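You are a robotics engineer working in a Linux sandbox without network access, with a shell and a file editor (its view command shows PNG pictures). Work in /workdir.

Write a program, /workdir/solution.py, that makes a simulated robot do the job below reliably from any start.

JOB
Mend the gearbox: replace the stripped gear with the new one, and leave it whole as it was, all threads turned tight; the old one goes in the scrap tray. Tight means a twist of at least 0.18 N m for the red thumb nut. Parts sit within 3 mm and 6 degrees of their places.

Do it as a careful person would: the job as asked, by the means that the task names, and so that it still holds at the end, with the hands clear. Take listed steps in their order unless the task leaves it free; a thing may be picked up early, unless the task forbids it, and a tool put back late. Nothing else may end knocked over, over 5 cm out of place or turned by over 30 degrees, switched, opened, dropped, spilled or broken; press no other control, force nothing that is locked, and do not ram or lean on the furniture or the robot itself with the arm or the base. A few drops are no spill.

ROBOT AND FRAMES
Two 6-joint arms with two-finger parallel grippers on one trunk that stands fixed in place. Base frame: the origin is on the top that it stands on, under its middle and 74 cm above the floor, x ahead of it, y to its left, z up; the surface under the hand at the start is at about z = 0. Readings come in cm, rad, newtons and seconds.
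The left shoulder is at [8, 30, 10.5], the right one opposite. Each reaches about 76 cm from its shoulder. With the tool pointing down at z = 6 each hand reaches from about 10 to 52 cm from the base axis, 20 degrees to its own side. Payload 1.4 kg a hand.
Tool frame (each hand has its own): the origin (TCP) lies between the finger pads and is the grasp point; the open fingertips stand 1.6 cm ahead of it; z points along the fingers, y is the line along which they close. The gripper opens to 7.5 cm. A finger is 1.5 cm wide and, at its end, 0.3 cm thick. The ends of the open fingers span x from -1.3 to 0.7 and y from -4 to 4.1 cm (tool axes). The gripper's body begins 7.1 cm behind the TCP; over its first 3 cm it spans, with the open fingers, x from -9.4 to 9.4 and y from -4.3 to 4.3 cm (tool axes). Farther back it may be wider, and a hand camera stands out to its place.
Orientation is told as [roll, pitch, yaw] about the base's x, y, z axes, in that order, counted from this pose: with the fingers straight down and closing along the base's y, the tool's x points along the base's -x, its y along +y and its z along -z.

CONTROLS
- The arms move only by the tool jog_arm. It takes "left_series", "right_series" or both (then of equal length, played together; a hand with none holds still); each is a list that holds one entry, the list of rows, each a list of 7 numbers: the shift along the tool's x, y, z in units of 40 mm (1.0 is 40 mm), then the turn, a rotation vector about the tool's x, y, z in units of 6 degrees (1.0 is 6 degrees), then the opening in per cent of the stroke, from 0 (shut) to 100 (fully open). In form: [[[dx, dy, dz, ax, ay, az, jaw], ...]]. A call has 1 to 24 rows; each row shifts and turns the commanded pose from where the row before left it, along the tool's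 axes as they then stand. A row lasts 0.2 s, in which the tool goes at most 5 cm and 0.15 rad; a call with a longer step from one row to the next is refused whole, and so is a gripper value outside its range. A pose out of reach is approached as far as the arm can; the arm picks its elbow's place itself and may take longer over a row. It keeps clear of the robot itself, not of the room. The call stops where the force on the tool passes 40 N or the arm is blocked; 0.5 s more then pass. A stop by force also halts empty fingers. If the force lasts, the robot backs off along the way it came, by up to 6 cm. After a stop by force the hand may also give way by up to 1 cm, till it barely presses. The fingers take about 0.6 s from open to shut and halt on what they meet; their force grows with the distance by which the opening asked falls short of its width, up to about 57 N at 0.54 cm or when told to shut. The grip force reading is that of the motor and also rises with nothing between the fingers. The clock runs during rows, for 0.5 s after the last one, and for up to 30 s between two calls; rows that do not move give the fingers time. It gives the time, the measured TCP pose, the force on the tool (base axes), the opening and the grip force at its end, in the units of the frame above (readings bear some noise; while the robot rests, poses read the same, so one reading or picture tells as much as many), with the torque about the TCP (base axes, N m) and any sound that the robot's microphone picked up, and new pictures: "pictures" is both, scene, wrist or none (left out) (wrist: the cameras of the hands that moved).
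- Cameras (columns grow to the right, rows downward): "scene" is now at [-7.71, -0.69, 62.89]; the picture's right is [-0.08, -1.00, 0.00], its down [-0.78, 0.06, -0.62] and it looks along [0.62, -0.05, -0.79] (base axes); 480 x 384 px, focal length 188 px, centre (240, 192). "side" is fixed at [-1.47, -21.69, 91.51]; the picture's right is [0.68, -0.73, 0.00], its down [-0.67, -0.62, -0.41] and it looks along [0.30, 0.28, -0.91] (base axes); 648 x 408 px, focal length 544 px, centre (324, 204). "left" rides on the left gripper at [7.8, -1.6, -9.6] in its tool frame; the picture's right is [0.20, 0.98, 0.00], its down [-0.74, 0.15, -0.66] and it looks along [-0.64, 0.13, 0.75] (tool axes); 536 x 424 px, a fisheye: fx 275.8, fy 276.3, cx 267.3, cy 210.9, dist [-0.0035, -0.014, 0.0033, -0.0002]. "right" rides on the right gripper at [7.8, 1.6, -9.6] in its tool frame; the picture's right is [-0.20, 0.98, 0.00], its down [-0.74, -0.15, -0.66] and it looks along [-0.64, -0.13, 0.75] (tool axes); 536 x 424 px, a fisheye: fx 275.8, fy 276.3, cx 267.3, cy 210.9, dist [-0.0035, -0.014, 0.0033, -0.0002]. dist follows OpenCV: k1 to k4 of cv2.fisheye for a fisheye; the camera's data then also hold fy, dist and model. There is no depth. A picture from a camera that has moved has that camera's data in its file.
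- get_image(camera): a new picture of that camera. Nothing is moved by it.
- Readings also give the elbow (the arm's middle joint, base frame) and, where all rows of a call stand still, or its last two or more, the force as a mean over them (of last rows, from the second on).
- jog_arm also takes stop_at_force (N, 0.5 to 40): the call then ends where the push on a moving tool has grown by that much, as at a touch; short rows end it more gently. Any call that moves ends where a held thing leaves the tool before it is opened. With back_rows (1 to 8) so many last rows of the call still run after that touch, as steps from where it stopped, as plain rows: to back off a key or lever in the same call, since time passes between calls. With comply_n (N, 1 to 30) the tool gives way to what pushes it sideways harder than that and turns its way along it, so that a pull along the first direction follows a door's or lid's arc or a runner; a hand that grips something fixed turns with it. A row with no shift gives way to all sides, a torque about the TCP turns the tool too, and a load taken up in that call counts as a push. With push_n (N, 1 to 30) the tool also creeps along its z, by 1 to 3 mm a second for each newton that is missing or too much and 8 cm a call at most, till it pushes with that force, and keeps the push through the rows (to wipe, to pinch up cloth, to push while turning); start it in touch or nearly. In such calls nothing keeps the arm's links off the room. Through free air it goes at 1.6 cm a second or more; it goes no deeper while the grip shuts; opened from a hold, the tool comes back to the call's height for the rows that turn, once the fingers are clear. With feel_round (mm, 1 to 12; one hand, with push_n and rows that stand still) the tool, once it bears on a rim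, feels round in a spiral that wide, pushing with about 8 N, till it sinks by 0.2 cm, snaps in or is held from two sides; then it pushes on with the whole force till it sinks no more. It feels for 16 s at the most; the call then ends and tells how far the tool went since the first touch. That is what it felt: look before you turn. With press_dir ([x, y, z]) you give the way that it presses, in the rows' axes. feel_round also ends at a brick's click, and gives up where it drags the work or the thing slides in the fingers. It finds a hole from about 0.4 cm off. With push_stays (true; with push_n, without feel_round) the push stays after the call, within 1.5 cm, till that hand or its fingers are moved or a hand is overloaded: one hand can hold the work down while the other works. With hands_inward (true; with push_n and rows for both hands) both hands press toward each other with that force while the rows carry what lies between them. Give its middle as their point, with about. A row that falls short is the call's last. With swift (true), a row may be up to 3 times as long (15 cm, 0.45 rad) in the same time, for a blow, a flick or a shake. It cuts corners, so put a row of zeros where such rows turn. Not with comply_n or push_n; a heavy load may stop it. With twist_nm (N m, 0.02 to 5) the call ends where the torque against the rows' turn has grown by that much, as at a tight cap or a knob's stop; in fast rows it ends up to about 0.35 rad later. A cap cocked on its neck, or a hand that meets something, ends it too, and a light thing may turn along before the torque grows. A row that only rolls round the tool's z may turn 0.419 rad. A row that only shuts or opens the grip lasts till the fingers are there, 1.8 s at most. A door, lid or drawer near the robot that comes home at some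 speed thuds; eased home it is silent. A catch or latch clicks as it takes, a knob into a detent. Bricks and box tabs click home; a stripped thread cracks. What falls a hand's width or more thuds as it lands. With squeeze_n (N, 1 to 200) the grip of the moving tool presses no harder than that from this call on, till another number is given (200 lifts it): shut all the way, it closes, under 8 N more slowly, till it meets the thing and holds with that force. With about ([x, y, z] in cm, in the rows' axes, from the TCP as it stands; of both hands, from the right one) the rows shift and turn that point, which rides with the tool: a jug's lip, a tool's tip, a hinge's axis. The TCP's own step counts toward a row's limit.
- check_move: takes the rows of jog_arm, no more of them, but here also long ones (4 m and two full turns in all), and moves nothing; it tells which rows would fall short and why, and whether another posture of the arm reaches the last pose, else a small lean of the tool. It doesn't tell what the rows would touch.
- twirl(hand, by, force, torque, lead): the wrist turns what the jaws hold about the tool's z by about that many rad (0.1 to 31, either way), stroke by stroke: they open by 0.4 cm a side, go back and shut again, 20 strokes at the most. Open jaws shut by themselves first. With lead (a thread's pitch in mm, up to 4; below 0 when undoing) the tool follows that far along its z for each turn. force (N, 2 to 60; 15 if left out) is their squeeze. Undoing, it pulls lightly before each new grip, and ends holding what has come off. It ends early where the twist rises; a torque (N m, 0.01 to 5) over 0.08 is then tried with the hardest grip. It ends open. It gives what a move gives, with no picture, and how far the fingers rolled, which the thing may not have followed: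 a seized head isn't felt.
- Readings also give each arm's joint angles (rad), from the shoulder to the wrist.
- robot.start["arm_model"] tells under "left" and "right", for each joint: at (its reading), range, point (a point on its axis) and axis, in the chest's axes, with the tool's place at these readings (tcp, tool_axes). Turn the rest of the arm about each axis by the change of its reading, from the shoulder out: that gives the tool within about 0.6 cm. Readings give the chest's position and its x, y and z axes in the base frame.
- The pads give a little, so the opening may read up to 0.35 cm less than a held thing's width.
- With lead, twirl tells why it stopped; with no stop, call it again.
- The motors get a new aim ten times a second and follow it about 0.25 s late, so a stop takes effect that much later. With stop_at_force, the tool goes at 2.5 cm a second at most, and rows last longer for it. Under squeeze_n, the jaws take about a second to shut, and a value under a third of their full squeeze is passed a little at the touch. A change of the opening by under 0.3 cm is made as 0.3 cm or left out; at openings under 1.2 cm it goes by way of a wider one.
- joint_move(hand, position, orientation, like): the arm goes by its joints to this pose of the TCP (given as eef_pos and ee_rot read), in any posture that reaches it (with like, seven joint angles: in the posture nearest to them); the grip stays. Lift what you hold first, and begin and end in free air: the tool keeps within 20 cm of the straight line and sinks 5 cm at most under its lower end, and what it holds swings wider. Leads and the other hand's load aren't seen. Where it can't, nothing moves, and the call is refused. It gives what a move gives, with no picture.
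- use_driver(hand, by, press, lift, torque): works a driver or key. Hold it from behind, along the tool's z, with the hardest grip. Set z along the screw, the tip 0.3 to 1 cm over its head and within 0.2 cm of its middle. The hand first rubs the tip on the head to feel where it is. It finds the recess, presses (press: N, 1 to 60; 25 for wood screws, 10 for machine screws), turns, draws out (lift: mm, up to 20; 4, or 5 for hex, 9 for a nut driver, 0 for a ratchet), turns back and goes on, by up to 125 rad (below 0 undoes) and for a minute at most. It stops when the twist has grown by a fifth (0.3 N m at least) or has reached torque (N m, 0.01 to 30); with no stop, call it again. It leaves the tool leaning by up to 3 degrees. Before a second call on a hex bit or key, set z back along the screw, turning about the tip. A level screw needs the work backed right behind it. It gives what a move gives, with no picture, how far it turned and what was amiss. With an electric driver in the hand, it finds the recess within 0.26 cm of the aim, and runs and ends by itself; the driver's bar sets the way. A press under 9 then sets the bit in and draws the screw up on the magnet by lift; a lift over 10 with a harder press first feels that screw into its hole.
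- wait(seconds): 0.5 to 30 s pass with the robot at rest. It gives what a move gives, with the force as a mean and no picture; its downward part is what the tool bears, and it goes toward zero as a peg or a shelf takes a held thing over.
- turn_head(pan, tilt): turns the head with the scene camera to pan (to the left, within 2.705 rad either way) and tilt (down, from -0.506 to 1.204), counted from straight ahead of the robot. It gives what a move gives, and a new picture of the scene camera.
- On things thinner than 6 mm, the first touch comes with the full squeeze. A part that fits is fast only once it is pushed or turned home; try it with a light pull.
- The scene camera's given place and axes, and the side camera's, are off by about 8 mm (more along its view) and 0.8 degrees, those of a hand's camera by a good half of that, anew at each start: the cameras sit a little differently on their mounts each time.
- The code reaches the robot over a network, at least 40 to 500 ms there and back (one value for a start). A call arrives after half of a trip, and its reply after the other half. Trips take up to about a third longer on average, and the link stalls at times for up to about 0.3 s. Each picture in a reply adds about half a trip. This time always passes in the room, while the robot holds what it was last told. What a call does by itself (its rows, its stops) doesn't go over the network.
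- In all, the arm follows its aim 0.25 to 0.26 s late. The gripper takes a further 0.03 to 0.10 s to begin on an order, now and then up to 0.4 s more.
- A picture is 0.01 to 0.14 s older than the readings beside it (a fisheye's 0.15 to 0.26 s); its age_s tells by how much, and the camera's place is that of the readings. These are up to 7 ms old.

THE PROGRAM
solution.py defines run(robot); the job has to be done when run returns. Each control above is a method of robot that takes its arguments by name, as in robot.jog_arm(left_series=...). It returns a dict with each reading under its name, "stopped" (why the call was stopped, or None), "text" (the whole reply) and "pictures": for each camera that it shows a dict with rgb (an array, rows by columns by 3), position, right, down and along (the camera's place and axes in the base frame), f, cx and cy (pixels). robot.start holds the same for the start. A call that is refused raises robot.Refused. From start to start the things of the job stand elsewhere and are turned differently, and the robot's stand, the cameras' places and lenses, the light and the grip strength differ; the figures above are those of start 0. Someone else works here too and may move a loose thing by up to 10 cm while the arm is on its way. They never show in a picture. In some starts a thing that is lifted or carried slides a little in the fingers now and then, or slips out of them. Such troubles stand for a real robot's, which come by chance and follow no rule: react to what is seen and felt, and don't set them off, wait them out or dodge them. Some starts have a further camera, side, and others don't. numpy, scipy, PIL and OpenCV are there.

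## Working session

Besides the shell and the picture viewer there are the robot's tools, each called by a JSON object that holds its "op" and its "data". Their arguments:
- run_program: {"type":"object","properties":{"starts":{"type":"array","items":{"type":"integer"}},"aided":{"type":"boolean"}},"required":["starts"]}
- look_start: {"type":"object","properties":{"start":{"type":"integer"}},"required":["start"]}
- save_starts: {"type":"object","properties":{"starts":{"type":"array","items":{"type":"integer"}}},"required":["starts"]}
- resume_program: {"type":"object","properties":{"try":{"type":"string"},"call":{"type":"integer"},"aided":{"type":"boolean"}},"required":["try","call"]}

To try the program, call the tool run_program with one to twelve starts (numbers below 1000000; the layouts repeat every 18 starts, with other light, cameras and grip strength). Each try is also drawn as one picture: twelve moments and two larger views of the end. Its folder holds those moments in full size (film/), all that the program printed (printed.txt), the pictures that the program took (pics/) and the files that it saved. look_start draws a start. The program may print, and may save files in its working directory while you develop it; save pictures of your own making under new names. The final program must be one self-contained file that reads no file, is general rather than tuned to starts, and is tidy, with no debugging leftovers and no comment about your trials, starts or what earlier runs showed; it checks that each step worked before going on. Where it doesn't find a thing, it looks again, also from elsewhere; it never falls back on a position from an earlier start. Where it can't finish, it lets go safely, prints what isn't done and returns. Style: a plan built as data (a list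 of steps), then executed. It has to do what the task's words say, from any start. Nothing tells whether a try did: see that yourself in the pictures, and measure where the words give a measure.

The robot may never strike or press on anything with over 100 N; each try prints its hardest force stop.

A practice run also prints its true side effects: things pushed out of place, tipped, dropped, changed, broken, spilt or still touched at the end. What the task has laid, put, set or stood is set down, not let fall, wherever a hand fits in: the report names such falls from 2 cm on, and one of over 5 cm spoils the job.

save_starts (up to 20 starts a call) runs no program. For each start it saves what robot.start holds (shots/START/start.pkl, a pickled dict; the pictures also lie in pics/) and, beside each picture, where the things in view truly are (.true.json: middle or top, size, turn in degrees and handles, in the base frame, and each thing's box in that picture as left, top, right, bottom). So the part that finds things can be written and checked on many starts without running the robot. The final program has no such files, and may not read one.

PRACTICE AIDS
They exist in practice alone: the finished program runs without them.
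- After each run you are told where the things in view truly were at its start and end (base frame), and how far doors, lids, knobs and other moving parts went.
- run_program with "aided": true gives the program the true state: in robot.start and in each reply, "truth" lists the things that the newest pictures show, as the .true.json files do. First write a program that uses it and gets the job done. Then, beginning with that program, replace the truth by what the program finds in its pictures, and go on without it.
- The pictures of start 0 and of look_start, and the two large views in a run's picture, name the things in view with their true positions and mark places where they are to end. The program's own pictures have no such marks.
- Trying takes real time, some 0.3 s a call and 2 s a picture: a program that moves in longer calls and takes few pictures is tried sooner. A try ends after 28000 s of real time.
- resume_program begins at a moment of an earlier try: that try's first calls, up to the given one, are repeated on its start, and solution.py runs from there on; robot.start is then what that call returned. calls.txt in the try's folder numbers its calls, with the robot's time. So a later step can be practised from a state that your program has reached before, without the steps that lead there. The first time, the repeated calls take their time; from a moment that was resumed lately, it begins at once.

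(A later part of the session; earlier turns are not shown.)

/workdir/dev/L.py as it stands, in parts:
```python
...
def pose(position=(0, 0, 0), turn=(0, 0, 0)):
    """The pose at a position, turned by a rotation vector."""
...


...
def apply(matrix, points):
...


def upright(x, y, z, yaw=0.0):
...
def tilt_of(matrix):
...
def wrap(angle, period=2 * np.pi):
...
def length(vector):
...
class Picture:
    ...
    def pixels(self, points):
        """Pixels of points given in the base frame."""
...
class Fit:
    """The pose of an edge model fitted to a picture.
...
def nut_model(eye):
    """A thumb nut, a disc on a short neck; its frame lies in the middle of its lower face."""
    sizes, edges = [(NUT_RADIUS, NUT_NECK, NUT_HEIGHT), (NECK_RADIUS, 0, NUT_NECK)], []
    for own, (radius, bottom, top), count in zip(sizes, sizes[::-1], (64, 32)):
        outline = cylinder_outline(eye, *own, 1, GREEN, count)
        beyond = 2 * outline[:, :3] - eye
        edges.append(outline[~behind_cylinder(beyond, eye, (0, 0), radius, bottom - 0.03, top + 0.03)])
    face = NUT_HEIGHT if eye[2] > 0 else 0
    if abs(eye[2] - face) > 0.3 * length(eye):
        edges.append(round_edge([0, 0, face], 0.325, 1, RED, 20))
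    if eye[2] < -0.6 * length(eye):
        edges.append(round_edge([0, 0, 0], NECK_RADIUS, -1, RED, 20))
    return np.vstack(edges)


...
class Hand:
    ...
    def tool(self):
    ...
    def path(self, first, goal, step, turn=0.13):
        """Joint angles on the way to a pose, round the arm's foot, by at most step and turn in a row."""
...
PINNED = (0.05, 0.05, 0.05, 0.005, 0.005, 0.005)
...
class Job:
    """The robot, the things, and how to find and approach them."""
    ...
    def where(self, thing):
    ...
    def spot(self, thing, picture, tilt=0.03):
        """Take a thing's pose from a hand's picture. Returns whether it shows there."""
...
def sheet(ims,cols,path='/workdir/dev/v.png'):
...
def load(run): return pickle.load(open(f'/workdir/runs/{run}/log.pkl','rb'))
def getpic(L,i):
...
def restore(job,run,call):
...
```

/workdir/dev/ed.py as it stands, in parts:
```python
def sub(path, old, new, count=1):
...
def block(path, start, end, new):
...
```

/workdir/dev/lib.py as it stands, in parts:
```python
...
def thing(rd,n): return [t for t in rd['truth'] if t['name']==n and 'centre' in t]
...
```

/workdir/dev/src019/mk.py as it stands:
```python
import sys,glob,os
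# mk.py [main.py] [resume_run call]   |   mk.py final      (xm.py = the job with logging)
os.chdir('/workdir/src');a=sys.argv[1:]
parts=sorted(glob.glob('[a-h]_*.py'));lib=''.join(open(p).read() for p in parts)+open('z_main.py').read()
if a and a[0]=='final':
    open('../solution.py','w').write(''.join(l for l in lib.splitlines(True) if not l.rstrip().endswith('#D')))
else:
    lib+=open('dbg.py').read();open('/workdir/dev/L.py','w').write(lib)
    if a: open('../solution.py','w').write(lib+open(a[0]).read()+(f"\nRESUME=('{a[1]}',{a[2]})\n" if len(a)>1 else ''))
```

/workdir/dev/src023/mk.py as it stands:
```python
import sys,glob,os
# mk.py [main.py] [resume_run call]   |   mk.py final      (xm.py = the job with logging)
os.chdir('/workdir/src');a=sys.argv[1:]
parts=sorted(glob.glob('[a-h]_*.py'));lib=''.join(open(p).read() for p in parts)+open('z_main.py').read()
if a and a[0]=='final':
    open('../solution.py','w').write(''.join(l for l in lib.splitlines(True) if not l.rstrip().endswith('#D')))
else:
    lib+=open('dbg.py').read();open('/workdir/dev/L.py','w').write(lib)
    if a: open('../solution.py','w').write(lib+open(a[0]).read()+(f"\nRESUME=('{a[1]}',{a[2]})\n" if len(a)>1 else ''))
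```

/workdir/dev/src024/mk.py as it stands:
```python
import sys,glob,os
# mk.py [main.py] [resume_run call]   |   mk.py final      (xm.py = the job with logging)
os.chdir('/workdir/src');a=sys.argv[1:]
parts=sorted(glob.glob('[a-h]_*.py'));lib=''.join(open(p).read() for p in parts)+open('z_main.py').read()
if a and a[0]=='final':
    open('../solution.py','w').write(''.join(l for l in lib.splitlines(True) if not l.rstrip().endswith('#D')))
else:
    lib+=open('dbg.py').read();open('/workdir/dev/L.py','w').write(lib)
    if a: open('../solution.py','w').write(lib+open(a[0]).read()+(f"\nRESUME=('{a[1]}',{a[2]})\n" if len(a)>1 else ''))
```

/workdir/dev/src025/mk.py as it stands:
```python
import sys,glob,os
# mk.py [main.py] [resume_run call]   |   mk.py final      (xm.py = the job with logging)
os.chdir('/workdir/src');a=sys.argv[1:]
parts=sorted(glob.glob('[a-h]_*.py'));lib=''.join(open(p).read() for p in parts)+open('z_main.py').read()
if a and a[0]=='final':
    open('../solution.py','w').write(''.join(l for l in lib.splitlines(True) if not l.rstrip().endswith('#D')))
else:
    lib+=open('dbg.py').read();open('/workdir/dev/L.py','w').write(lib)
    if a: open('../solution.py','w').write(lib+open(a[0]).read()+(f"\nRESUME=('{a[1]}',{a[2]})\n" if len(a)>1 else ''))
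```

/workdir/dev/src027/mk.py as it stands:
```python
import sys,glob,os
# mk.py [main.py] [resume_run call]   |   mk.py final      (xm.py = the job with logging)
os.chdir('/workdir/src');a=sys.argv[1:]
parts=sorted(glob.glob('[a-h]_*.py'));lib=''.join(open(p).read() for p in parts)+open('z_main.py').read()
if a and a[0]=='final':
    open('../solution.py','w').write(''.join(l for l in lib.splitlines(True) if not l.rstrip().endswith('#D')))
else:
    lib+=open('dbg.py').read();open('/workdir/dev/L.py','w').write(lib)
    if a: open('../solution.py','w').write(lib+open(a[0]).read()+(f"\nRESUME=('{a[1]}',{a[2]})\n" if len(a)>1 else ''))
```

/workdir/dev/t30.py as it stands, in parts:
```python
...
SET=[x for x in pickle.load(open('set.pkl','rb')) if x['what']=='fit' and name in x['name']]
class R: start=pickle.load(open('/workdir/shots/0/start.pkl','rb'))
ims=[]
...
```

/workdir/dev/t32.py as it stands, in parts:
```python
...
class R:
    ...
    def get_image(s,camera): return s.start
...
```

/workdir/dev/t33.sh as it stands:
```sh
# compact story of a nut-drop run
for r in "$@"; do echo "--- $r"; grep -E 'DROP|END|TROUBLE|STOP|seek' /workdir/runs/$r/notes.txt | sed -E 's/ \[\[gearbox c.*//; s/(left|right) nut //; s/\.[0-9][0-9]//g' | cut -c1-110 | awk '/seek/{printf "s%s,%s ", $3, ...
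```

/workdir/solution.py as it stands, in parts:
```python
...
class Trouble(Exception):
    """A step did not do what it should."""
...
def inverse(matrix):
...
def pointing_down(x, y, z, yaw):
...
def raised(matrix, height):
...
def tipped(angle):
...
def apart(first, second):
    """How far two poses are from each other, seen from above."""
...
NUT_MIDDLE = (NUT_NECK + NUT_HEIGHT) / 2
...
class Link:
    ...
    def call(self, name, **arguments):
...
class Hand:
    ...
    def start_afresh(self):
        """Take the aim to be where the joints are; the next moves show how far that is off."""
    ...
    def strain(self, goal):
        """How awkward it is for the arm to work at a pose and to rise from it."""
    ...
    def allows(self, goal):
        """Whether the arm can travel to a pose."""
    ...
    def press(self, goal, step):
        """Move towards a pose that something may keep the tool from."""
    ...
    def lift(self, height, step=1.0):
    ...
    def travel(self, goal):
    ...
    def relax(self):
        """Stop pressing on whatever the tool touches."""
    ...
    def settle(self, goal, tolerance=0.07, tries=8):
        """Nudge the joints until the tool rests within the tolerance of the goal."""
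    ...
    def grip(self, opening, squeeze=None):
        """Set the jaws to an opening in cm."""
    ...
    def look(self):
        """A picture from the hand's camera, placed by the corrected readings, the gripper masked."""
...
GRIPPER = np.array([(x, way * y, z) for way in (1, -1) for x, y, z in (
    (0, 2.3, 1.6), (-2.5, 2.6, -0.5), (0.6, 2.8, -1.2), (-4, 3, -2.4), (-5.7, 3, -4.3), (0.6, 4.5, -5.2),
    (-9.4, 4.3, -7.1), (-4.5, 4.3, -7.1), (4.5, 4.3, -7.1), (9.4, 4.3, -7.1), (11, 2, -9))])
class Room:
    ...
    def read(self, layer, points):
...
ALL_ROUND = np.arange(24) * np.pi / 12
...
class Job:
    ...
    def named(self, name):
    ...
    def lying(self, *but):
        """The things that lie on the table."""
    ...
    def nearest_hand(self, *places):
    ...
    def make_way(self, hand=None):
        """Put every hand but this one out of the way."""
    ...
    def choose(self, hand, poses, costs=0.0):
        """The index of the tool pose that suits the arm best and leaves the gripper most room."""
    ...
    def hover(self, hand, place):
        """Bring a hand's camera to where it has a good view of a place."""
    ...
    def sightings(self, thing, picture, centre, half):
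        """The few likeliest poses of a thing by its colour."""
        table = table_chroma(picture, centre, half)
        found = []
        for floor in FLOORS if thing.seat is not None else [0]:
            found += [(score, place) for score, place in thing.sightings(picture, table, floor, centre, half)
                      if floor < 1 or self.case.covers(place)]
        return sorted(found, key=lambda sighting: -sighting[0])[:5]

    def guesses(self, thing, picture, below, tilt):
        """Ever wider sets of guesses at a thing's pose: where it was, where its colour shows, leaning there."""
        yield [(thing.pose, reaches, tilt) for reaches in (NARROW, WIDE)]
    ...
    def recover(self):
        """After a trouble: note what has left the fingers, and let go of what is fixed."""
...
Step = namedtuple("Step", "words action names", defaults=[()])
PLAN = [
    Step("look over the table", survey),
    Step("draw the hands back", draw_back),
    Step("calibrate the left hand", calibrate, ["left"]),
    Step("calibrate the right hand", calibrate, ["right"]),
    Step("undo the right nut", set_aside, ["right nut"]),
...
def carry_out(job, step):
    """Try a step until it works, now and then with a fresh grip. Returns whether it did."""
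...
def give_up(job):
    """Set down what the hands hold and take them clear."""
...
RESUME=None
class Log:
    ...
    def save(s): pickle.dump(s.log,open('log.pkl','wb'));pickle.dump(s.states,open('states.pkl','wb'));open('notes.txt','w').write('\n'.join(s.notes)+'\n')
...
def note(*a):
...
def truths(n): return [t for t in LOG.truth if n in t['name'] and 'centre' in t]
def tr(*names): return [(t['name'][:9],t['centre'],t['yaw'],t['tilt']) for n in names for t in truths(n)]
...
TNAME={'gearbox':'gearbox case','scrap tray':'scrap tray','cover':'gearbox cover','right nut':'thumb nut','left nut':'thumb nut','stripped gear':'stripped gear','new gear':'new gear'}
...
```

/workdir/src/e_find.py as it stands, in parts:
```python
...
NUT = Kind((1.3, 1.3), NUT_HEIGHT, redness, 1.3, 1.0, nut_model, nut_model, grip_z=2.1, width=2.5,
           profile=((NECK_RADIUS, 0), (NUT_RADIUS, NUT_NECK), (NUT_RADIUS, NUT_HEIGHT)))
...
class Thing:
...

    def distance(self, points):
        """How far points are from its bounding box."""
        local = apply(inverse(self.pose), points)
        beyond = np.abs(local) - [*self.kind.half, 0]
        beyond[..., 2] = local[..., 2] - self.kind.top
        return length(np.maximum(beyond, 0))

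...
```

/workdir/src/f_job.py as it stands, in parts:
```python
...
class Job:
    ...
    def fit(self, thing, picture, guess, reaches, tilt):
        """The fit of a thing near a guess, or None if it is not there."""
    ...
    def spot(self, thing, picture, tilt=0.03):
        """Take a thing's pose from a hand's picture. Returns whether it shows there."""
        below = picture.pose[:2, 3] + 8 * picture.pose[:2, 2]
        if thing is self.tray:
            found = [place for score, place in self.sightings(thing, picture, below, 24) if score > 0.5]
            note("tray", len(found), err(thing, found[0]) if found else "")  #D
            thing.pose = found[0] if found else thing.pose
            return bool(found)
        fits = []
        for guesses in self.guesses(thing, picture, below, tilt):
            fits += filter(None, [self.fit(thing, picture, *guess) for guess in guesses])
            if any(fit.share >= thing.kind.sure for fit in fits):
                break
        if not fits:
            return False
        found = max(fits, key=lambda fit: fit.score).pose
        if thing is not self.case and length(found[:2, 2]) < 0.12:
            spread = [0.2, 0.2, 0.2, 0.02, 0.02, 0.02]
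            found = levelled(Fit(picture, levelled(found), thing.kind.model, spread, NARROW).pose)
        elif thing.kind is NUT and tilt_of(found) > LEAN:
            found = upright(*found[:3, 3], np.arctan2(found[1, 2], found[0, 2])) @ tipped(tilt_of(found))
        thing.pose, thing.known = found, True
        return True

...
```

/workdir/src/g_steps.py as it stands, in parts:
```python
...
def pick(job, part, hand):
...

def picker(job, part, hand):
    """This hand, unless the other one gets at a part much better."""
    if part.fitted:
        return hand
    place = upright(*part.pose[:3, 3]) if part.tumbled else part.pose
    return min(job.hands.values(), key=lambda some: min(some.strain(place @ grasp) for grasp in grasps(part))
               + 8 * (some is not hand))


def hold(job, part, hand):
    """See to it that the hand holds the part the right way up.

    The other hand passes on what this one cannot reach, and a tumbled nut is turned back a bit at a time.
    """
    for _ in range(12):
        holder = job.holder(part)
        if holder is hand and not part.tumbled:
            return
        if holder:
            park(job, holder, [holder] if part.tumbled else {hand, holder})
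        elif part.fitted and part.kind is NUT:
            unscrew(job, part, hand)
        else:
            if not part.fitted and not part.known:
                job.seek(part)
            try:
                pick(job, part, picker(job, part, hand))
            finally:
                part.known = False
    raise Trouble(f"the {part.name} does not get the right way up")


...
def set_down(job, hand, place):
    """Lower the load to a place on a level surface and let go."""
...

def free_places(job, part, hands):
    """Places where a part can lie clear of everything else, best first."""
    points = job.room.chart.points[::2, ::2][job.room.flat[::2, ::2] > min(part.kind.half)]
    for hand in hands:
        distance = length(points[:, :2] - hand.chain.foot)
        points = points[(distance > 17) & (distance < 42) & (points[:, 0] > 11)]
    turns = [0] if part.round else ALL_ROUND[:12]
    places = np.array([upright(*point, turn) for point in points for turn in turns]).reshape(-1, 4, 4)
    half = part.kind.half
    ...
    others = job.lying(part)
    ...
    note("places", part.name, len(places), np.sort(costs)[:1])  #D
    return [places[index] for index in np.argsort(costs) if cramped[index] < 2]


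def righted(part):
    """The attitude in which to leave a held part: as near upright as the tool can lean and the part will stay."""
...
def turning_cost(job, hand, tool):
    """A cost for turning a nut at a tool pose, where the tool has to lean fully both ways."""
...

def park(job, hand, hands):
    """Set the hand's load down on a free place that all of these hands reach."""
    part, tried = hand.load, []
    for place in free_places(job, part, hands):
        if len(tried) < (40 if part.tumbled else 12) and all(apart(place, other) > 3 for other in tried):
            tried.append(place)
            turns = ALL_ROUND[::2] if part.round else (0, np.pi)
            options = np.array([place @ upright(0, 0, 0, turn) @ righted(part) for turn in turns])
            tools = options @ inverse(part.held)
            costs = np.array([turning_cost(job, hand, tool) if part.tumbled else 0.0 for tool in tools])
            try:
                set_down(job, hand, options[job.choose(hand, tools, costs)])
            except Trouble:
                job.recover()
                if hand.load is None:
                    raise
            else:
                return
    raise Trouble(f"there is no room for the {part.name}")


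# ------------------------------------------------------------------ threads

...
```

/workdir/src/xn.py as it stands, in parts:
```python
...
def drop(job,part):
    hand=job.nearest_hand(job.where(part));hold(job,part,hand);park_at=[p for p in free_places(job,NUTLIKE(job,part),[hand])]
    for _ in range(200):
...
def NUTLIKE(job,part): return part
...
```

View /workdir/dev/v.png

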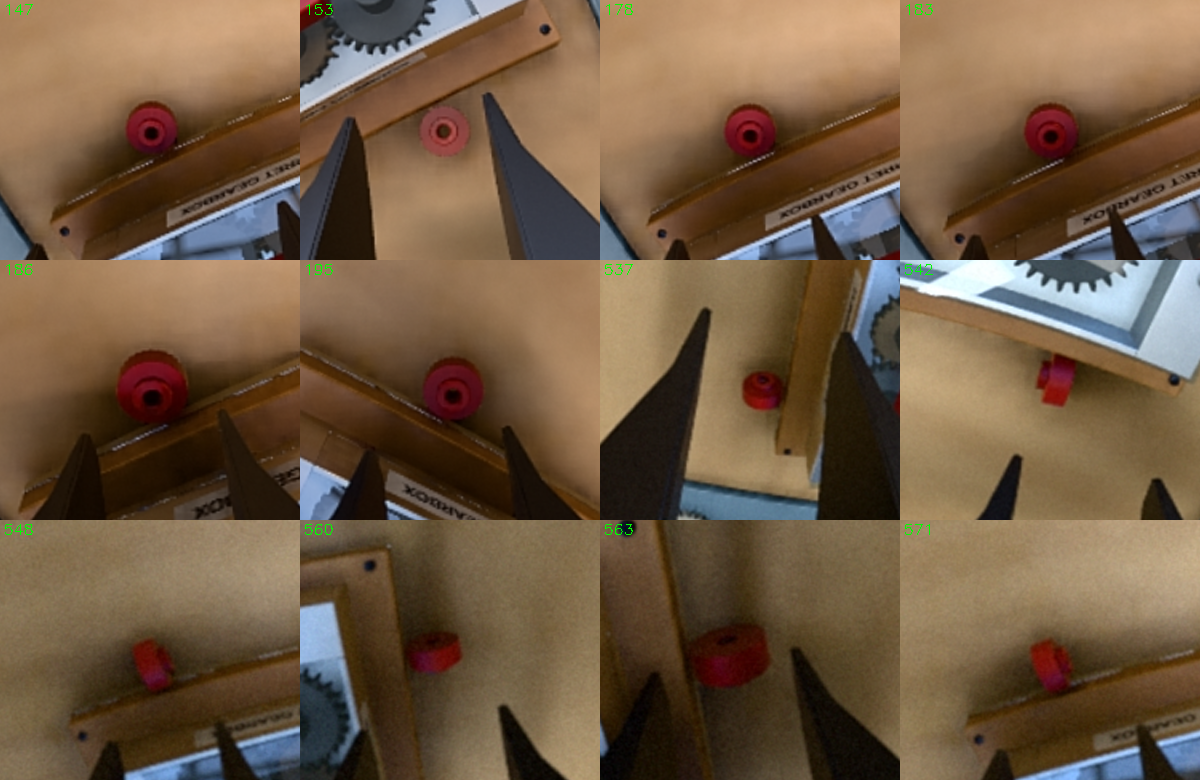

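```bash
cd /workdir/dev && cat > t34.py <<'E'
# offline: spot loose nuts in the logged pictures of the nut-drop runs, from a stale pose.  t34.py MIX [every]
from L import *
import L as M,sys,os,time
from multiprocessing import Pool
M.note=lambda *a:None
if not os.path.exists('nset.pkl'):
    S=[]
    for run in ('028_start1','028_start3','029_start12','029_start5','029_start8','031_start12','031_start8'):
        L=load(run);st=sorted(pickle.load(open(f'../runs/{run}/states.pkl','rb')));seen=[]
        for i,(c,k,o) in enumerate(L):
            if 'dbg' not in o or i<130: continue
            p=getpic(L,i);T=[t for t in p.truth if 'thumb nut' in t['name'] and 'centre' in t and t['centre'][2]<1.9]
            T=[t for t in T if length(np.subtract(t['centre'][:2],p.tool[:2,3]))<8 and p.tool[2,3]>3 and p.width>3]
            if not T: continue
            key=np.r_[T[0]['centre'],T[0]['tilt']/10,p.pose[:3,3]/3]
            if any(length(key-q)<1 for q in seen): continue
            seen.append(key);S.append(dict(run=run,i=i,o=o,t=T[0],state=max(s for s in st if s<=i),others=[t for t in p.truth if 'thumb nut' in t['name'] and 'centre' in t and t is not T[0]]))
    pickle.dump(S,open('nset.pkl','wb'))
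S=pickle.load(open('nset.pkl','rb'))[::int(sys.argv[2]) if len(sys.argv)>2 else 1]
mix=eval(sys.argv[1]);cy=M.cylinder_outline
if mix is not None: M.cylinder_outline=lambda eye,r,b,t,s,m,c:cy(eye,r,b,t,s,np.array(mix,float),c)
class R: start=pickle.load(open('/workdir/shots/0/start.pkl','rb'))
def one(k):
    x=S[k];job=Job(R);restore(job,x['run'],x['state']);p=getpic([(0,0,x['o'])],0);rng=np.random.default_rng(k);t=x['t']
    for q in job.parts: q.held=None
    th,other=job.nuts
    if length(job.where(other)[:2,3]-t['centre'][:2])<length(job.where(th)[:2,3]-t['centre'][:2]) and not other.fitted or th.fitted and not other.fitted: th,other=other,th
    th.fitted=False;th.known=False;th.pose=upright(*(t['centre'][:2]+rng.normal(0,2,2)),0)
    t0=time.process_time();ok=job.spot(th,p,.15);dt=time.process_time()-t0
    f=Fit(p,th.pose,nut_model,PINNED,(2,))
    return x['run'],x['i'],ok,apply(th.pose,[0,0,.7])-t['centre'],np.degrees(tilt_of(th.pose)),t['tilt'],f.share,dt
with Pool(2) as P: res=P.map(one,range(len(S)))
bad=[r for r in res if not r[2] or length(r[3][:2])>2.8 or abs(r[3][2])>.9 or abs(r[4]-r[5])>15]
print(sys.argv[1],len(res),'missed',sum(not r[2] for r in res),'wrong',sum(r[2] for r in bad),'cpu',np.percentile([r[7] for r in res],[50,100]).round(1),'share',np.percentile([r[6] for r in res if r[2]],[2,10,50]).round(2),'z',np.percentile([r[3][2] for r in res if r[2]],[2,16,50,84,98]).round(2))
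print('  ','; '.join('%s:%d %s %.0f/%d z%.1f %.2f'%(r[0][1:3]+r[0][9:],r[1],'ok' if r[2] else 'miss',r[4],r[5],r[3][2],r[6]) for r in bad[:24]))
E
cd .. && python3 src/mk.py && cd dev && for m in None "[-.4,1,0]" "[-.2,1,0]"; do timeout 190 python3 t34.py "$m" 2; done
```

```text
None 104 missed 4 wrong 19 cpu [0.6 3. ] share [0.73 0.76 0.91] z [-0.97 -0.5  -0.24  0.11  0.83]
   281:430 ok 59/90 z-0.1 0.68; 281:440 ok 21/90 z-0.7 0.77; 283:151 ok 93/90 z-1.0 0.88; 283:166 ok 93/90 z-1.0 0.91; 283:192 ok 86/90 z-1.3 0.95; 283:200 ok 68/90 z-0.8 0.84; 283:303 ok 11/180 z-0.4 0.86; 2912:222 ok 20/90 z7.4 0.78; 2912:231 ok 25/90 z0.2 0.75; 2912:414 ok 41/90 z-0.5 0.78; 2912:609 ok 26/90 z-0.4 0.75; 2912:749 miss 0/90 z-0.6 0.05; 2912:765 ok 66/90 z-0.5 0.75; 2912:1054 ok 25/90 z-0.2 0.77; 2912:1082 ok 25/90 z-0.3 0.75; 295:171 ok 71/90 z-0.3 0.98; 295:254 miss 0/180 z0.0 0.00; 295:276 ok 43/90 z-0.5 0.79; 298:180 ok 16/90 z-0.3 0.77; 298:296 ok 12/90 z-0.4 0.73; 318:236 ok 166/90 z5.6 0.91; 318:548 miss 0/90 z-0.6 0.00; 318:610 miss 0/90 z-0.6 0.00
[-.4,1,0] 104 missed 3 wrong 20 cpu [0.5 3.1] share [0.7  0.76 0.94] z [-0.94 -0.57 -0.26  0.03  0.34]
   281:430 ok 59/90 z-0.1 0.68; 281:440 ok 22/90 z-0.6 0.77; 283:151 ok 92/90 z-0.9 0.88; 283:192 ok 101/90 z-0.9 0.95; 283:334 ok 37/90 z-1.0 0.76; 2912:222 ok 129/90 z0.2 0.97; 2912:609 ok 26/90 z-0.4 0.75; 2912:749 miss 0/90 z-0.6 0.06; 2912:765 ok 70/90 z-0.5 0.73; 2912:1082 ok 25/90 z-0.3 0.75; 295:254 miss 0/180 z0.0 0.00; 295:821 ok 25/90 z0.0 0.77; 298:146 ok 133/90 z-0.1 0.78; 298:170 ok 43/90 z-1.0 0.79; 298:180 ok 16/90 z-0.3 0.75; 298:202 ok 24/90 z-0.4 0.73; 298:296 ok 12/90 z-0.4 0.75; 298:426 ok 45/90 z-0.6 0.78; 298:740 ok 46/90 z-0.6 0.70; 318:228 ok 129/90 z-0.1 0.95; 318:236 ok 166/90 z5.6 0.88; 318:548 ok 73/90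 z-0.9 0.85; 318:610 miss 0/90 z-0.6 0.00
[-.2,1,0] 104 missed 3 wrong 21 cpu [0.4 2.5] share [0.74 0.76 0.92] z [-0.97 -0.57 -0.26 -0.02  0.36]
   281:206 ok 8/180 z-0.6 1.00; 281:430 ok 59/90 z-0.1 0.68; 281:440 ok 21/90 z-0.7 0.77; 283:151 ok 92/90 z-1.0 0.88; 283:166 ok 93/90 z-0.9 0.91; 283:192 ok 101/90 z-1.0 0.98; 2912:222 ok 20/90 z7.4 0.75; 2912:265 ok 24/90 z-0.1 0.74; 2912:414 ok 41/90 z-0.5 0.78; 2912:609 ok 26/90 z-0.4 0.75; 2912:749 miss 0/90 z-0.6 0.06; 2912:765 ok 69/90 z-0.5 0.73; 2912:1054 ok 25/90 z-0.2 0.75; 2912:1082 ok 25/90 z-0.3 0.75; 295:254 miss 0/180 z0.0 0.00; 295:276 ok 44/90 z-0.5 0.79; 295:570 ok 44/90 z-0.1 0.79; 298:146 ok 133/90 z-0.1 0.80; 298:170 ok 43/90 z-1.0 0.79; 298:180 ok 16/90 z-0.3 0.75; 298:202 ok 24/90 z-0.4 0.75; 318:236 ok 166/90 z5.6 0.91; 318:548 ok 73/90 z-0.8 0.78; 318:610 miss 0/90 z-0.6 0.00
```

```bash
cd /workdir && python3 - <<'E'
import sys; sys.path.insert(0,'dev')
from ed import *
sub('src/e_find.py','''    def distance(self, points):''','''    def likely(self, place):
        """Whether it may well lie in this attitude: a nut seldom rests but on a face or on its rim."""
        return self.kind is not NUT or abs(wrap(tilt_of(place), np.pi / 2)) < 0.2

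    def distance(self, points):''')
sub('src/f_job.py','if any(fit.share >= thing.kind.sure for fit in fits):','if any(fit.share >= thing.kind.sure and thing.likely(fit.pose) for fit in fits):')
sub('src/f_job.py','found = max(fits, key=lambda fit: fit.score).pose','found = max(fits, key=lambda fit: fit.score * (1 if thing.likely(fit.pose) else 0.6)).pose')
E
python3 src/mk.py && cd dev && for m in None "[-.4,1,0]"; do timeout 280 python3 t34.py "$m" 1; done
```

```text
None 208 missed 5 wrong 21 cpu [0.6 2.8] share [0.74 0.8  0.95] z [-1.05 -0.52 -0.24  0.05  0.41]
   281:206 ok 8/180 z-0.6 1.00; 281:209 ok 0/180 z-0.3 0.90; 281:427 ok 11/90 z-0.4 0.70; 281:523 ok 0/180 z-0.5 0.97; 283:147 ok 93/90 z-1.3 0.98; 283:151 ok 93/90 z-1.0 0.88; 283:166 ok 93/90 z-1.0 0.91; 283:192 ok 86/90 z-1.3 0.95; 283:197 ok 10/90 z-0.6 0.80; 283:303 ok 11/180 z-0.4 0.86; 283:615 ok 10/90 z-0.5 0.74; 2912:749 miss 0/90 z-0.6 0.07; 2912:762 ok 8/90 z-0.2 0.84; 2912:765 ok 66/90 z-0.5 0.75; 2912:1025 ok 180/180 z0.7 0.95; 2912:1105 ok 0/90 z-0.4 0.75; 295:145 ok 7/180 z-0.5 1.00; 295:254 miss 0/180 z0.0 0.00; 295:257 ok 0/180 z-0.3 0.88; 298:413 ok 96/90 z-2.0 0.86; 3112:141 ok 0/180 z1.1 0.74; 3112:153 miss 0/180 z0.0 0.00; 318:233 ok 9/90 z-0.2 0.77; 318:542 ok 93/90 z-1.4 0.75
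[-.4,1,0] 208 missed 3 wrong 23 cpu [0.6 2.9] share [0.74 0.84 0.97] z [-1.18 -0.52 -0.25  0.01  0.33]
   281:209 ok 0/180 z-0.3 0.98; 283:147 ok 93/90 z-1.2 0.98; 283:151 ok 92/90 z-0.9 0.88; 283:156 ok 95/90 z-1.2 1.00; 283:192 ok 101/90 z-0.9 0.95; 283:197 ok 9/90 z-0.6 0.80; 283:300 ok 0/180 z-0.5 1.00; 283:303 ok 0/180 z-0.6 0.93; 283:329 ok 93/90 z-0.9 1.00; 283:615 ok 9/90 z-0.5 0.80; 2912:749 miss 0/90 z-0.6 0.00; 2912:762 ok 8/90 z-0.2 0.84; 2912:765 ok 70/90 z-0.5 0.73; 2912:1025 ok 171/180 z1.2 0.80; 2912:1105 ok 0/90 z-0.4 0.77; 295:254 ok 0/180 z-0.3 1.00; 295:257 ok 0/180 z-0.4 0.88; 298:413 ok 94/90 z-1.2 0.89; 298:1030 ok 0/153 z-0.4 0.75; 3112:153 miss 0/180 z0.0 0.00; 318:233 ok 9/90 z-0.2 0.77; 318:320 ok 11/180 z-0.7 0.98; 318:542 ok 93/90 z-1.5 0.84; 318:548 ok 91/90 z-1.6 0.65
```

```bash
cd /workdir && python3 - <<'E'
import sys; sys.path.insert(0,'dev')
from ed import *
sub('src/g_steps.py','''def picker(job, part, hand):''','''def way_out(job, nut):
    """The direction away from the gearbox or the tray if a nut lies against one of them, or else None."""
    for thing in job.lying(*job.parts):
        middle = apply(inverse(thing.pose) @ nut.pose, [0, 0, NUT_MIDDLE])
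        gaps = np.abs(middle[:2]) - thing.kind.half
        if -0.5 < gaps.max() < 2.8 and middle[2] < 2.5:
            return np.sign(middle[gaps.argmax()]) * thing.pose[:3, gaps.argmax()]
    return None


def fetch_out(job, nut, away):
    """Close the fingers along what a nut lies against, however it lies, and lay it in the open."""
    def spot_on_table():
        middle = apply(nut.pose, [0, 0, NUT_MIDDLE]) + 0.25 * away
        return upright(*middle[:2], 0, np.arctan2(away[1], away[0]))

    # The fingers' slanting backs must either face the open or lean away with the tool.
    options = np.array([raised(tipped(lean) @ pointing_down(0, 0, 1, turn), 0.9) for lean, turn in ((0, 0), (0.5, np.pi))])
    hand = min(job.hands.values(), key=lambda some: min(map(some.strain, spot_on_table() @ options)))
    job.hover(hand, nut.pose)
    hand.grip(NUT.width + 2)
    if not job.spot(nut, hand.look()):
        raise Trouble(f"the {nut.name} is not where it was")
    option = options[job.choose(hand, spot_on_table() @ options)]
    goal = spot_on_table() @ option
    hand.travel(raised(goal, 3))
    hand.settle(raised(goal, 3), 0.15, 4)
    hand.press(goal, 0.5)
    if hand.grip(0, 200) < 0.7:
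        raise Trouble(f"the fingers have missed the {nut.name}")
    hand.lift(3, 0.5)
    places = np.array([place @ upright(0, 0, 0, turn) for place in spread_places(job, nut, [hand], 3) for turn in ALL_ROUND[::2]])
    nut.pose = places[job.choose(hand, places @ option)]
    hand.travel(raised(nut.pose @ option, 2))
    hand.press(nut.pose @ option, 0.4)
    hand.relax()
    hand.grip(NUT.width + 2)
    hand.lift(2.5, 0.7)


def picker(job, part, hand):''')
sub('src/g_steps.py','''            try:
                pick(job, part, picker(job, part, hand))
            finally:''','''            away = way_out(job, part) if part.kind is NUT else None
            try:
                if away is None:
                    pick(job, part, picker(job, part, hand))
                else:
                    fetch_out(job, part, away)
            finally:''')
sub('src/g_steps.py','''def free_places(job, part, hands):
    """Places where a part can lie clear of everything else, best first."""''','''def free_places(job, part, hands, count):
    """So many places, some way apart, where a part can lie clear of everything else, best first."""''')
sub('src/g_steps.py','''    return [places[index] for index in np.argsort(costs) if cramped[index] < 2]
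''','''    found = []
    for index in np.argsort(costs):
        if len(found) < count and cramped[index] < 2 and all(apart(places[index], other) > 3 for other in found):
            found.append(places[index])
    if not found:
        raise Trouble(f"there is no room for the {part.name}")
    return found
''')
sub('src/g_steps.py','spread_places(job','free_places(job')
block('src/g_steps.py','def park(job, hand, hands):','# ------------------------------------------------------------------ threads','''def park(job, hand, hands):
    """Set the hand's load down on a free place that all of these hands reach."""
    part = hand.load
    turns = ALL_ROUND[::2] if part.round else (0, np.pi)
    for place in free_places(job, part, hands, 40 if part.tumbled else 12):
        options = np.array([place @ upright(0, 0, 0, turn) @ righted(part) for turn in turns])
        tools = options @ inverse(part.held)
        costs = np.array([turning_cost(job, hand, tool) if part.tumbled else 0.0 for tool in tools])
        try:
            set_down(job, hand, options[job.choose(hand, tools, costs)])
        except Trouble:
            job.recover()
            if hand.load is None:
                raise
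        else:
            return
    raise Trouble(f"the {hand.side} hand cannot get to a free place for the {part.name}")


''')
sub('src/xn.py','free_places(job,NUTLIKE(job,part),[hand])','free_places(job,part,[hand],40)')
E
cat > src/xw.py <<'E'
# harness: lay a nut against the gearbox or tray (flat, or dropped beside it), and have it put back upright in the open
import random
RNG=random.Random()
def where(part): return [(t['centre'],t['tilt']) for t in truths(TNAME[part.name]) if t['centre'][2]<6 or part.kind is not NUT]
def drop(job,part):
    hand=job.nearest_hand(job.where(part));hold(job,part,hand)
    for _ in range(300):
        th=RNG.choice([job.case,job.case,job.tray]);ax=RNG.choice([0,1,1]);s=RNG.choice([1,-1]);loc=np.zeros(3);loc[ax]=s*(th.kind.half[ax]+RNG.uniform(1.6,3));loc[1-ax]=RNG.uniform(-.8,.8)*th.kind.half[1-ax]
        away=s*th.pose[:3,ax];xy=apply(th.pose,loc)[:2];lean=RNG.uniform(.2,.8)
        p=upright(*xy,RNG.uniform(6,9),np.arctan2(away[1],away[0])+RNG.uniform(-.8,.8))@tipped(lean)@pointing_down(0,0,0,RNG.choice([0,np.pi]))
        if apply(p,[-4.4,0,-24])[0]<36 and hand.strain(p)<15 and min(t.distance(apply(p,GRIPPER)).min() for t in job.lying())>.8 and apply(p,GRIPPER)[:,2].min()>3 and job.room.read(job.room.open,apply(p,GRIPPER)).min()>1 and hand.allows(p): break
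    else: raise Trouble('harness: no pose')
    hand.travel(p);at=(hand.tool()@part.held)[:3,3]
    hand.grip(part.kind.width+1);hand.grip(0);hand.link.call('wait',seconds=1.5);hand.link.call('get_image',camera='scene')
    note('DROP',part.name,at,lean,where(part));hand.start_afresh();job.recover()
def run(robot):
    r=Log(robot);RNG.seed(int(r.start['pictures']['scene']['rgb'].sum()));job=Job(r)
    try:
        for step in PLAN[:4]: assert carry_out(job,step)
        for name in NAMES:
            part=job.named(name)
            if not carry_out(job,Step('drop',drop,[name])): break
            ok=carry_out(job,Step('recover',set_aside,[name]));job.make_way();r.get_image(camera='scene');note('END',ok,where(part),tr('gearbox case','blue spares'))
            if not ok: break
        give_up(job)
    finally: r.save()
NAMES=['left nut']*3+['right nut']*3
E
cat > src/xs.py <<'E'
# resume a harness run at a stashed 'recover' state, for the nut that is loose
def run(robot):
    old=robot.start;r=Log(robot);r.log=list(r.old);r.old=[]
    job=Job(r);job.link.readings=[o for _,_,o in r.log if 'left_eef_pos' in o][-1];restore(job,*RESUME)
    try:
        part=[n for n in job.nuts if not n.fitted and not n.known][0]
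        ok=carry_out(job,Step('recover',set_aside,[part.name]));job.make_way();r.get_image(camera='scene');note('END',ok,[(t['centre'],t['tilt']) for t in truths('thumb nut')])
    finally: r.save()
E
grep -n "== recover" runs/031_start12/notes.txt | head -1; grep -A1 "DROP" runs/031_start8/notes.txt | tail -1; python3 src/mk.py xs.py 031_start12 $(grep "== recover" runs/031_start12/notes.txt | head -1 | tr -d '[]' | cut -d' ' -f1) && tail -1 solution.py && python3 -c "import solution"; sed -n 130,140p runs/031_start12/calls.txt | cut -c1-100
```

```text
48:[135] == recover
[531] == recover
RESUME=('031_start12',135)
130 267.8 s jog_arm
131 268.9 s jog_arm
132 271.0 s wait
133 271.1 s get_image
134 271.9 s jog_arm
135 273.0 s jog_arm
136 278.4 s jog_arm
137 280.4 s jog_arm
138 280.6 s check_move
139 284.2 s jog_arm
140 285.3 s wait
```

{"op": "resume_program", "data": {"try": "031_start12", "call": 135, "aided": true}}

```text
start 12: the program ran to its end; ended at 419 s after 93 calls; force stops 0; side effects: none; picture: runs/032_start12/film.png
truly, at the start (base frame, cm): gearbox case middle [33.3, -1.0, 3.2], turned -74.0 degrees; small gear middle [32.0, 3.6, 3.9], turned -74.0 degrees; large gear middle [34.4, -4.6, 3.9], turned -74.0 degrees; new gear middle [23.5, -23.5, 1.6], turned -72.0 degrees; gearbox cover middle [33.3, -1.0, 6.4], turned -74.0 degrees; red thumb nut middle [31.0, 7.0, 6.4], turned -74.0 degrees; red thumb nut middle [35.7, -9.1, 6.4], turned -74.0 degrees; stripped gear middle [33.1, 0.2, 3.9], turned -65.0 degrees; scrap tray top [31.6, 21.2, 0.4], turned -105.0 degrees; scrap tray middle [31.6, 21.2, 1.6], turned -105.0 degrees; blue spares tray middle [28.5, -28.7, 0.5], turned -80.0 degrees; green plug middle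 [26.0, 43.2, 0.7], turned 180.0 degrees; gearbox leaflet middle [56.3, -13.7, 13.3], turned -91.0 degrees; blue plug middle [20.7, 43.4, 0.7], turned -180.0 degrees; yellow plug middle [15.5, 43.2, 0.7], turned 180.0 degrees; shirt basket middle [34.0, -63.2, 4.0], turned 180.0 degrees
truly, at the end (base frame, cm): gearbox case middle [33.4, -0.9, 3.2], turned -74.0 degrees; small gear middle [32.0, 3.6, 3.9], turned -74.0 degrees; large gear middle [34.4, -4.5, 3.9], turned -74.0 degrees; new gear middle [23.5, -23.5, 1.6], turned -72.0 degrees; gearbox cover middle [33.4, -0.9, 6.4], turned -74.0 degrees; red thumb nut middle [17.0, 16.6, 0.7], turned -154.0 degrees; red thumb nut middle [35.7, -9.0, 6.4], turned -74.0 degrees; stripped gear middle [33.1, 0.2, 3.9], turned -66.0 degrees; scrap tray top [31.6, 21.2, 0.4], turned -105.0 degrees; blue spares tray middle [28.5, -28.7, 0.5], turned -80.0 degrees; scrap tray middle [31.6, 21.2, 1.6], turned -105.0 degrees; green plug middle [26.0, 43.2, 0.7], turned 180.0 degrees; blue plug middle [20.7, 43.4, 0.7], turned -180.0 degrees; yellow plug middle [15.5, 43.2, 0.7], turned 180.0 degrees; gearbox leaflet middle [56.3, -13.7, 13.3], turned -91.0 degrees; teal club t-shirt middle [33.1, -64.2, 3.9], its own corners (two of the hem, then the upper outer ends) [[41.2, -64.7, 0.6], [33.6, -66.5, 0.5], [31.5, -54.4, 0.5], [39.2, -71.5, 0.7]], the middle of its top edge [23.9, -58.9, 0.6], 17% lying open
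Attempt 1 to recover failed: the right hand was stopped in row 6 (right hand): the held thing left the tool; the commanded pose is now the measured one.
```

```bash
cd /workdir; grep -E 'choose|TROU|END|settle|set down|seek|SOUND' runs/032_start12/notes.txt | cut -c1-140; python3 src/mk.py xs.py 031_start8 531; cd dev; python3 - <<'E'
from L import *
L=load('032_start12')
for k in range(143,160):
    o=L[k][2]
    if 'right_eef_pos' in o: print(k,L[k][0],o['right_eef_pos'],o['right_ee_rot'],o['right_force'],o['right_width'],o['right_grasp_force'])
E
```

```text
[135] seek left nut [22.53 -7.40 0.00]
[138] choose right [22.53 -7.40 12.00] -0.00 0.01 0.76
[143] seek left nut [26.20 -6.00 0.20]
[144] choose right [26.20 -6.00 12.00] -0.00 0.00 0.71
[148] choose right [26.18 -6.27 12.00] -0.00 0.00 0.71
[153] choose right [25.64 -6.55 1.78] 15.85 4.00 0.55
[155] right settle 0.15 1 4 [-0.12 0.05 -0.09]
[159] choose right [13.00 10.52 1.78] 90.00 0.14 -0.23
[165] seek left nut [13.00 11.00 0.00]
[168] choose left [13.00 11.00 12.00] -120.00 0.04 -0.73
[174] choose right [13.40 10.27 1.54] 90.00 0.14 -0.24
[181] right settle 0.25 1 3 [-0.12 0.02 0.12]
[186] right settle 0.07 4 4 [0.03 -0.04 -0.05]
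[193] choose right [15.94 -5.91 2.22] 120.02 1.63 -0.58
[196] TROUBLE the right hand was stopped in row 6 (right hand): the held thing left the tool; the commanded pose is now the measured one
[196] seek left nut [12.99 11.11 0.00]
[198] choose left [12.99 11.11 12.00] -120.00 0.04 -0.73
[203] choose left [13.14 10.76 1.61] -104.13 0.01 -0.44
[210] left settle 0.25 1 3 [-0.02 -0.12 0.02]
[213] left settle 0.07 2 4 [-0.02 -0.06 -0.15]
[219] choose left [16.00 17.08 2.18] -90.00 0.00 -0.51
[223] set down left nut -0.21 [-0.20 0.00 5.70]
[228] END True [[[17.00 16.60 0.70] 180] [[35.70 -9.00 6.40] 0]]
145 jog_arm [27.53, -6.04, 12.3] [0.023, 0.029, 0.023] [-0.2, -0.6, 0.3] 7.51 0.1
146 wait [27.53, -6.02, 12.3] [0.022, 0.03, 0.018] [-0.5, -1.2, -0.4] 7.51 0.1
149 jog_arm [27.54, -6.26, 12.08] [0.019, 0.033, 0.017] [1.2, 1.1, -0.9] 7.51 0.1
150 jog_arm [27.46, -6.37, 12.14] [0.023, 0.029, 0.021] [0.1, 0.5, -0.7] 4.49 0.0
151 wait [27.46, -6.37, 12.14] [0.023, 0.028, 0.021] [-0.3, 0.7, 0.9] 4.49 0.0
154 jog_arm [27.2, -6.71, 4.95] [0.009, -0.48, 0.3] [2.0, 1.4, 0.8] 4.49 0.0
155 jog_arm [27.13, -6.73, 4.89] [0.014, -0.473, 0.298] [0.0, -0.6, 0.5] 4.49 0.0
156 jog_arm [27.15, -6.86, 1.77] [0.003, -0.48, 0.3] [-0.9, -0.9, 5.0] 4.49 0.1
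157 jog_arm [27.17, -6.86, 1.77] [0.004, -0.48, 0.302] [-0.2, -0.3, 2.0] 2.41 56.0
158 jog_arm [27.09, -6.91, 4.74] [0.0, -0.477, 0.306] [0.2, -0.2, -1.0] 2.41 56.0
```

{"op": "resume_program", "data": {"try": "031_start8", "call": 531, "aided": true}}

```text
start 8: the program ran to its end; ended at 1359 s after 151 calls; force stops 0; side effects: none; picture: runs/033_start8/film.png
truly, at the start (base frame, cm): gearbox case middle [33.3, -4.0, 3.2], turned -82.0 degrees; small gear middle [32.7, 0.8, 3.9], turned -82.0 degrees; large gear middle [33.8, -7.6, 3.9], turned -82.0 degrees; new gear middle [23.6, -28.9, 1.6], turned -86.0 degrees; gearbox cover middle [33.3, -4.0, 6.4], turned -82.0 degrees; red thumb nut middle [32.2, 4.3, 6.4], turned -82.0 degrees; red thumb nut middle [34.4, -12.3, 6.4], turned -82.0 degrees; stripped gear middle [33.3, -2.8, 3.9], turned -74.0 degrees; scrap tray top [27.9, 17.8, 0.4], turned -96.0 degrees; blue spares tray middle [27.1, -35.2, 0.5], turned -94.0 degrees; scrap tray middle [27.9, 17.8, 1.6], turned -96.0 degrees; green plug middle [26.0, 43.2, 0.7], turned 180.0 degrees; blue plug middle [20.7, 43.4, 0.7], turned -180.0 degrees; gearbox leaflet middle [53.2, -3.9, 13.3], turned -89.0 degrees; shirt basket middle [34.0, -63.2, 4.0], turned 180.0 degrees; teal club t-shirt middle [33.1, -64.2, 3.9], its own corners (two of the hem, then the upper outer ends) [[41.2, -64.7, 0.6], [33.6, -66.5, 0.5], [31.5, -54.4, 0.5], [39.2, -71.5, 0.7]], the middle of its top edge [23.9, -58.9, 0.6], 17% lying open
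truly, at the end (base frame, cm): gearbox case middle [33.1, -3.9, 3.2], turned -84.0 degrees; small gear middle [32.6, 0.8, 3.9], turned -84.0 degrees; large gear middle [33.5, -7.6, 3.9], turned -84.0 degrees; new gear middle [23.6, -28.9, 1.6], turned -86.0 degrees; gearbox cover middle [33.1, -3.9, 6.4], turned -84.0 degrees; red thumb nut middle [15.1, 13.9, 0.7], turned 91.0 degrees; red thumb nut middle [32.5, -28.4, 1.1], turned 24.0 degrees; stripped gear middle [33.1, -2.8, 3.9], turned -75.0 degrees; scrap tray top [27.9, 17.8, 0.4], turned -96.0 degrees; blue spares tray middle [27.1, -35.2, 0.5], turned -94.0 degrees; scrap tray middle [27.9, 17.8, 1.6], turned -96.0 degrees; green plug middle [26.0, 43.2, 0.7], turned 180.0 degrees; blue plug middle [20.7, 43.4, 0.7], turned -180.0 degrees; teal club t-shirt middle [33.1, -64.2, 3.9], its own corners (two of the hem, then the upper outer ends) [[41.2, -64.7, 0.6], [33.6, -66.5, 0.5], [31.5, -54.4, 0.5], [39.2, -71.5, 0.7]], the middle of its top edge [23.9, -58.9, 0.6], 17% lying open; shirt basket middle [34.0, -63.2, 4.0], turned 180.0 degrees; gearbox leaflet middle [53.2, -3.9, 13.3], turned -89.0 degrees
Attempt 1 to recover failed: the right nut is not where it was.
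Attempt 2 to recover failed: the right nut is not where it was.
```

```bash
cd /workdir && awk -F'[][]' '$2>=174' runs/032_start12/notes.txt | grep -E 'fit left nut [0-9]+ 0\.(7|[89])|fit left nut [0-9]+ 1|watch' | cut -c1-140; sh dev/t33.sh 033_start8; cd dev; python3 - <<'E'
from L import *
L=load('032_start12');ims=[]
for k in range(186,197):
    o=L[k][2]
    if 'right_eef_pos' in o: print(k,L[k][0],o['right_eef_pos'],o['right_ee_rot'],o['right_force'],o['right_width'],o['right_grasp_force'])
for i,(c,k,o) in enumerate(L):
    if 'dbg' in o and i>174:
        p=getpic(L,i);T=[t for t in p.truth if 'thumb nut' in t['name'] and t['centre'][1]>0]
        if not T: continue
        c=p.pixels(np.array([T[0]['centre']])+[-1,.2,0])[0];z=2.6
        im=cv2.warpAffine(p.rgb,np.array([[z,0,130-c[0]*z],[0,z,120-c[1]*z]]),(260,240),flags=cv2.INTER_CUBIC);cv2.putText(im,f"{i} t{T[0]['tilt']}",(3,14),0,.5,(0,255,0),1);ims.append(im)
sheet(ims,4)
E
```

```text
[177] fit left nut 108 0.93 [13.00 11.28 1.73 -125.30 -125.51 -3.13] e[-1.40 0.58 1.73] tilt180 c108/0.93
[180] fit left nut 96 0.96 [12.86 11.23 1.80 -127.55 -125.40 -1.46] e[-1.54 0.53 1.80] tilt180 c96/0.93
[180] fit left nut 97 0.98 [12.87 11.24 1.79 -125.30 -127.19 -2.00] e[-1.53 0.54 1.79] tilt180 c96/0.96
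[190] watch left nut [45/0.88 47/0.93 47/0.93] [0.01 -0.01 -0.03 -0.02 -0.10 -0.00] e[-1.39 0.41 1.82] tilt180
[201] fit left nut 94 1.00 [13.26 11.13 -0.46 5.44 -10.65 90.64] e[-1.04 0.33 -0.46] tilt180 c94/1.00
[201] fit left nut 94 1.00 [13.27 11.15 -0.44 5.78 -11.83 90.59] e[-1.03 0.35 -0.44] tilt180 c94/1.00
[206] fit left nut 94 1.00 [13.22 11.36 -0.50 5.98 -9.59 90.82] e[-1.08 0.56 -0.50] tilt180 c94/1.00
[206] fit left nut 94 1.00 [13.21 11.36 -0.50 6.27 -8.70 90.90] e[-1.09 0.56 -0.50] tilt180 c94/1.00
[209] fit left nut 82 0.84 [13.09 11.35 -0.29 5.43 -8.95 90.83] e[-1.21 0.55 -0.29] tilt180 c84/0.86
[209] fit left nut 84 0.86 [13.09 11.35 -0.29 5.08 -8.58 90.88] e[-1.21 0.55 -0.29] tilt180 c83/0.86
[217] watch left nut [48/0.80 47/0.68 47/0.68] [0.05 -0.00 0.09 -0.01 -0.03 0.00] e[-1.23 0.46 -0.15] tilt180
[222] watch left nut [49/0.80 50/0.79 50/0.79] [-0.00 -0.00 0.02 -0.01 -0.02 0.00] e[-1.15 0.35 -0.13] tilt171
--- 033_start8
s[25,1 
[543] TROUBLE the is not where it was
s[27,-9 s[15,14 s[28,-9 s[33,-3 
[567] TROUBLE the is not where it was
s[27,-9 s[20,-15 s[17,-9 s[17,-9 
[682] END True [[[15 13 0] 0] [[32 -28 1] 0]]
186 jog_arm [14.34, 10.49, 2.17] [0.009, -0.651, 1.613] [-0.2, 0.2, -0.1] 4.0 0.0
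187 jog_arm [14.33, 10.48, 2.17] [0.012, -0.651, 1.613] [-0.2, -0.3, -0.4] 2.41 55.8
188 jog_arm [14.4, 10.36, 5.16] [0.014, -0.647, 1.611] [0.0, 0.2, -1.1] 2.41 56.2
189 wait [14.41, 10.37, 5.17] [0.014, -0.647, 1.611] [0.5, 0.9, -1.0] 2.41 56.4
194 jog_arm [14.48, 10.34, 9.86] [0.012, -0.651, 1.611] [-0.6, -0.4, -0.7] 0.0 42.7
195 jog_arm [14.44, 10.33, 9.82] [0.012, -0.649, 1.611] [0.0, -0.4, -0.1] 0.0 42.8
196 jog_arm [14.42, 10.34, 9.83] [0.012, -0.649, 1.613] [-0.3, -0.5, 0.3] 2.99 0.1
```

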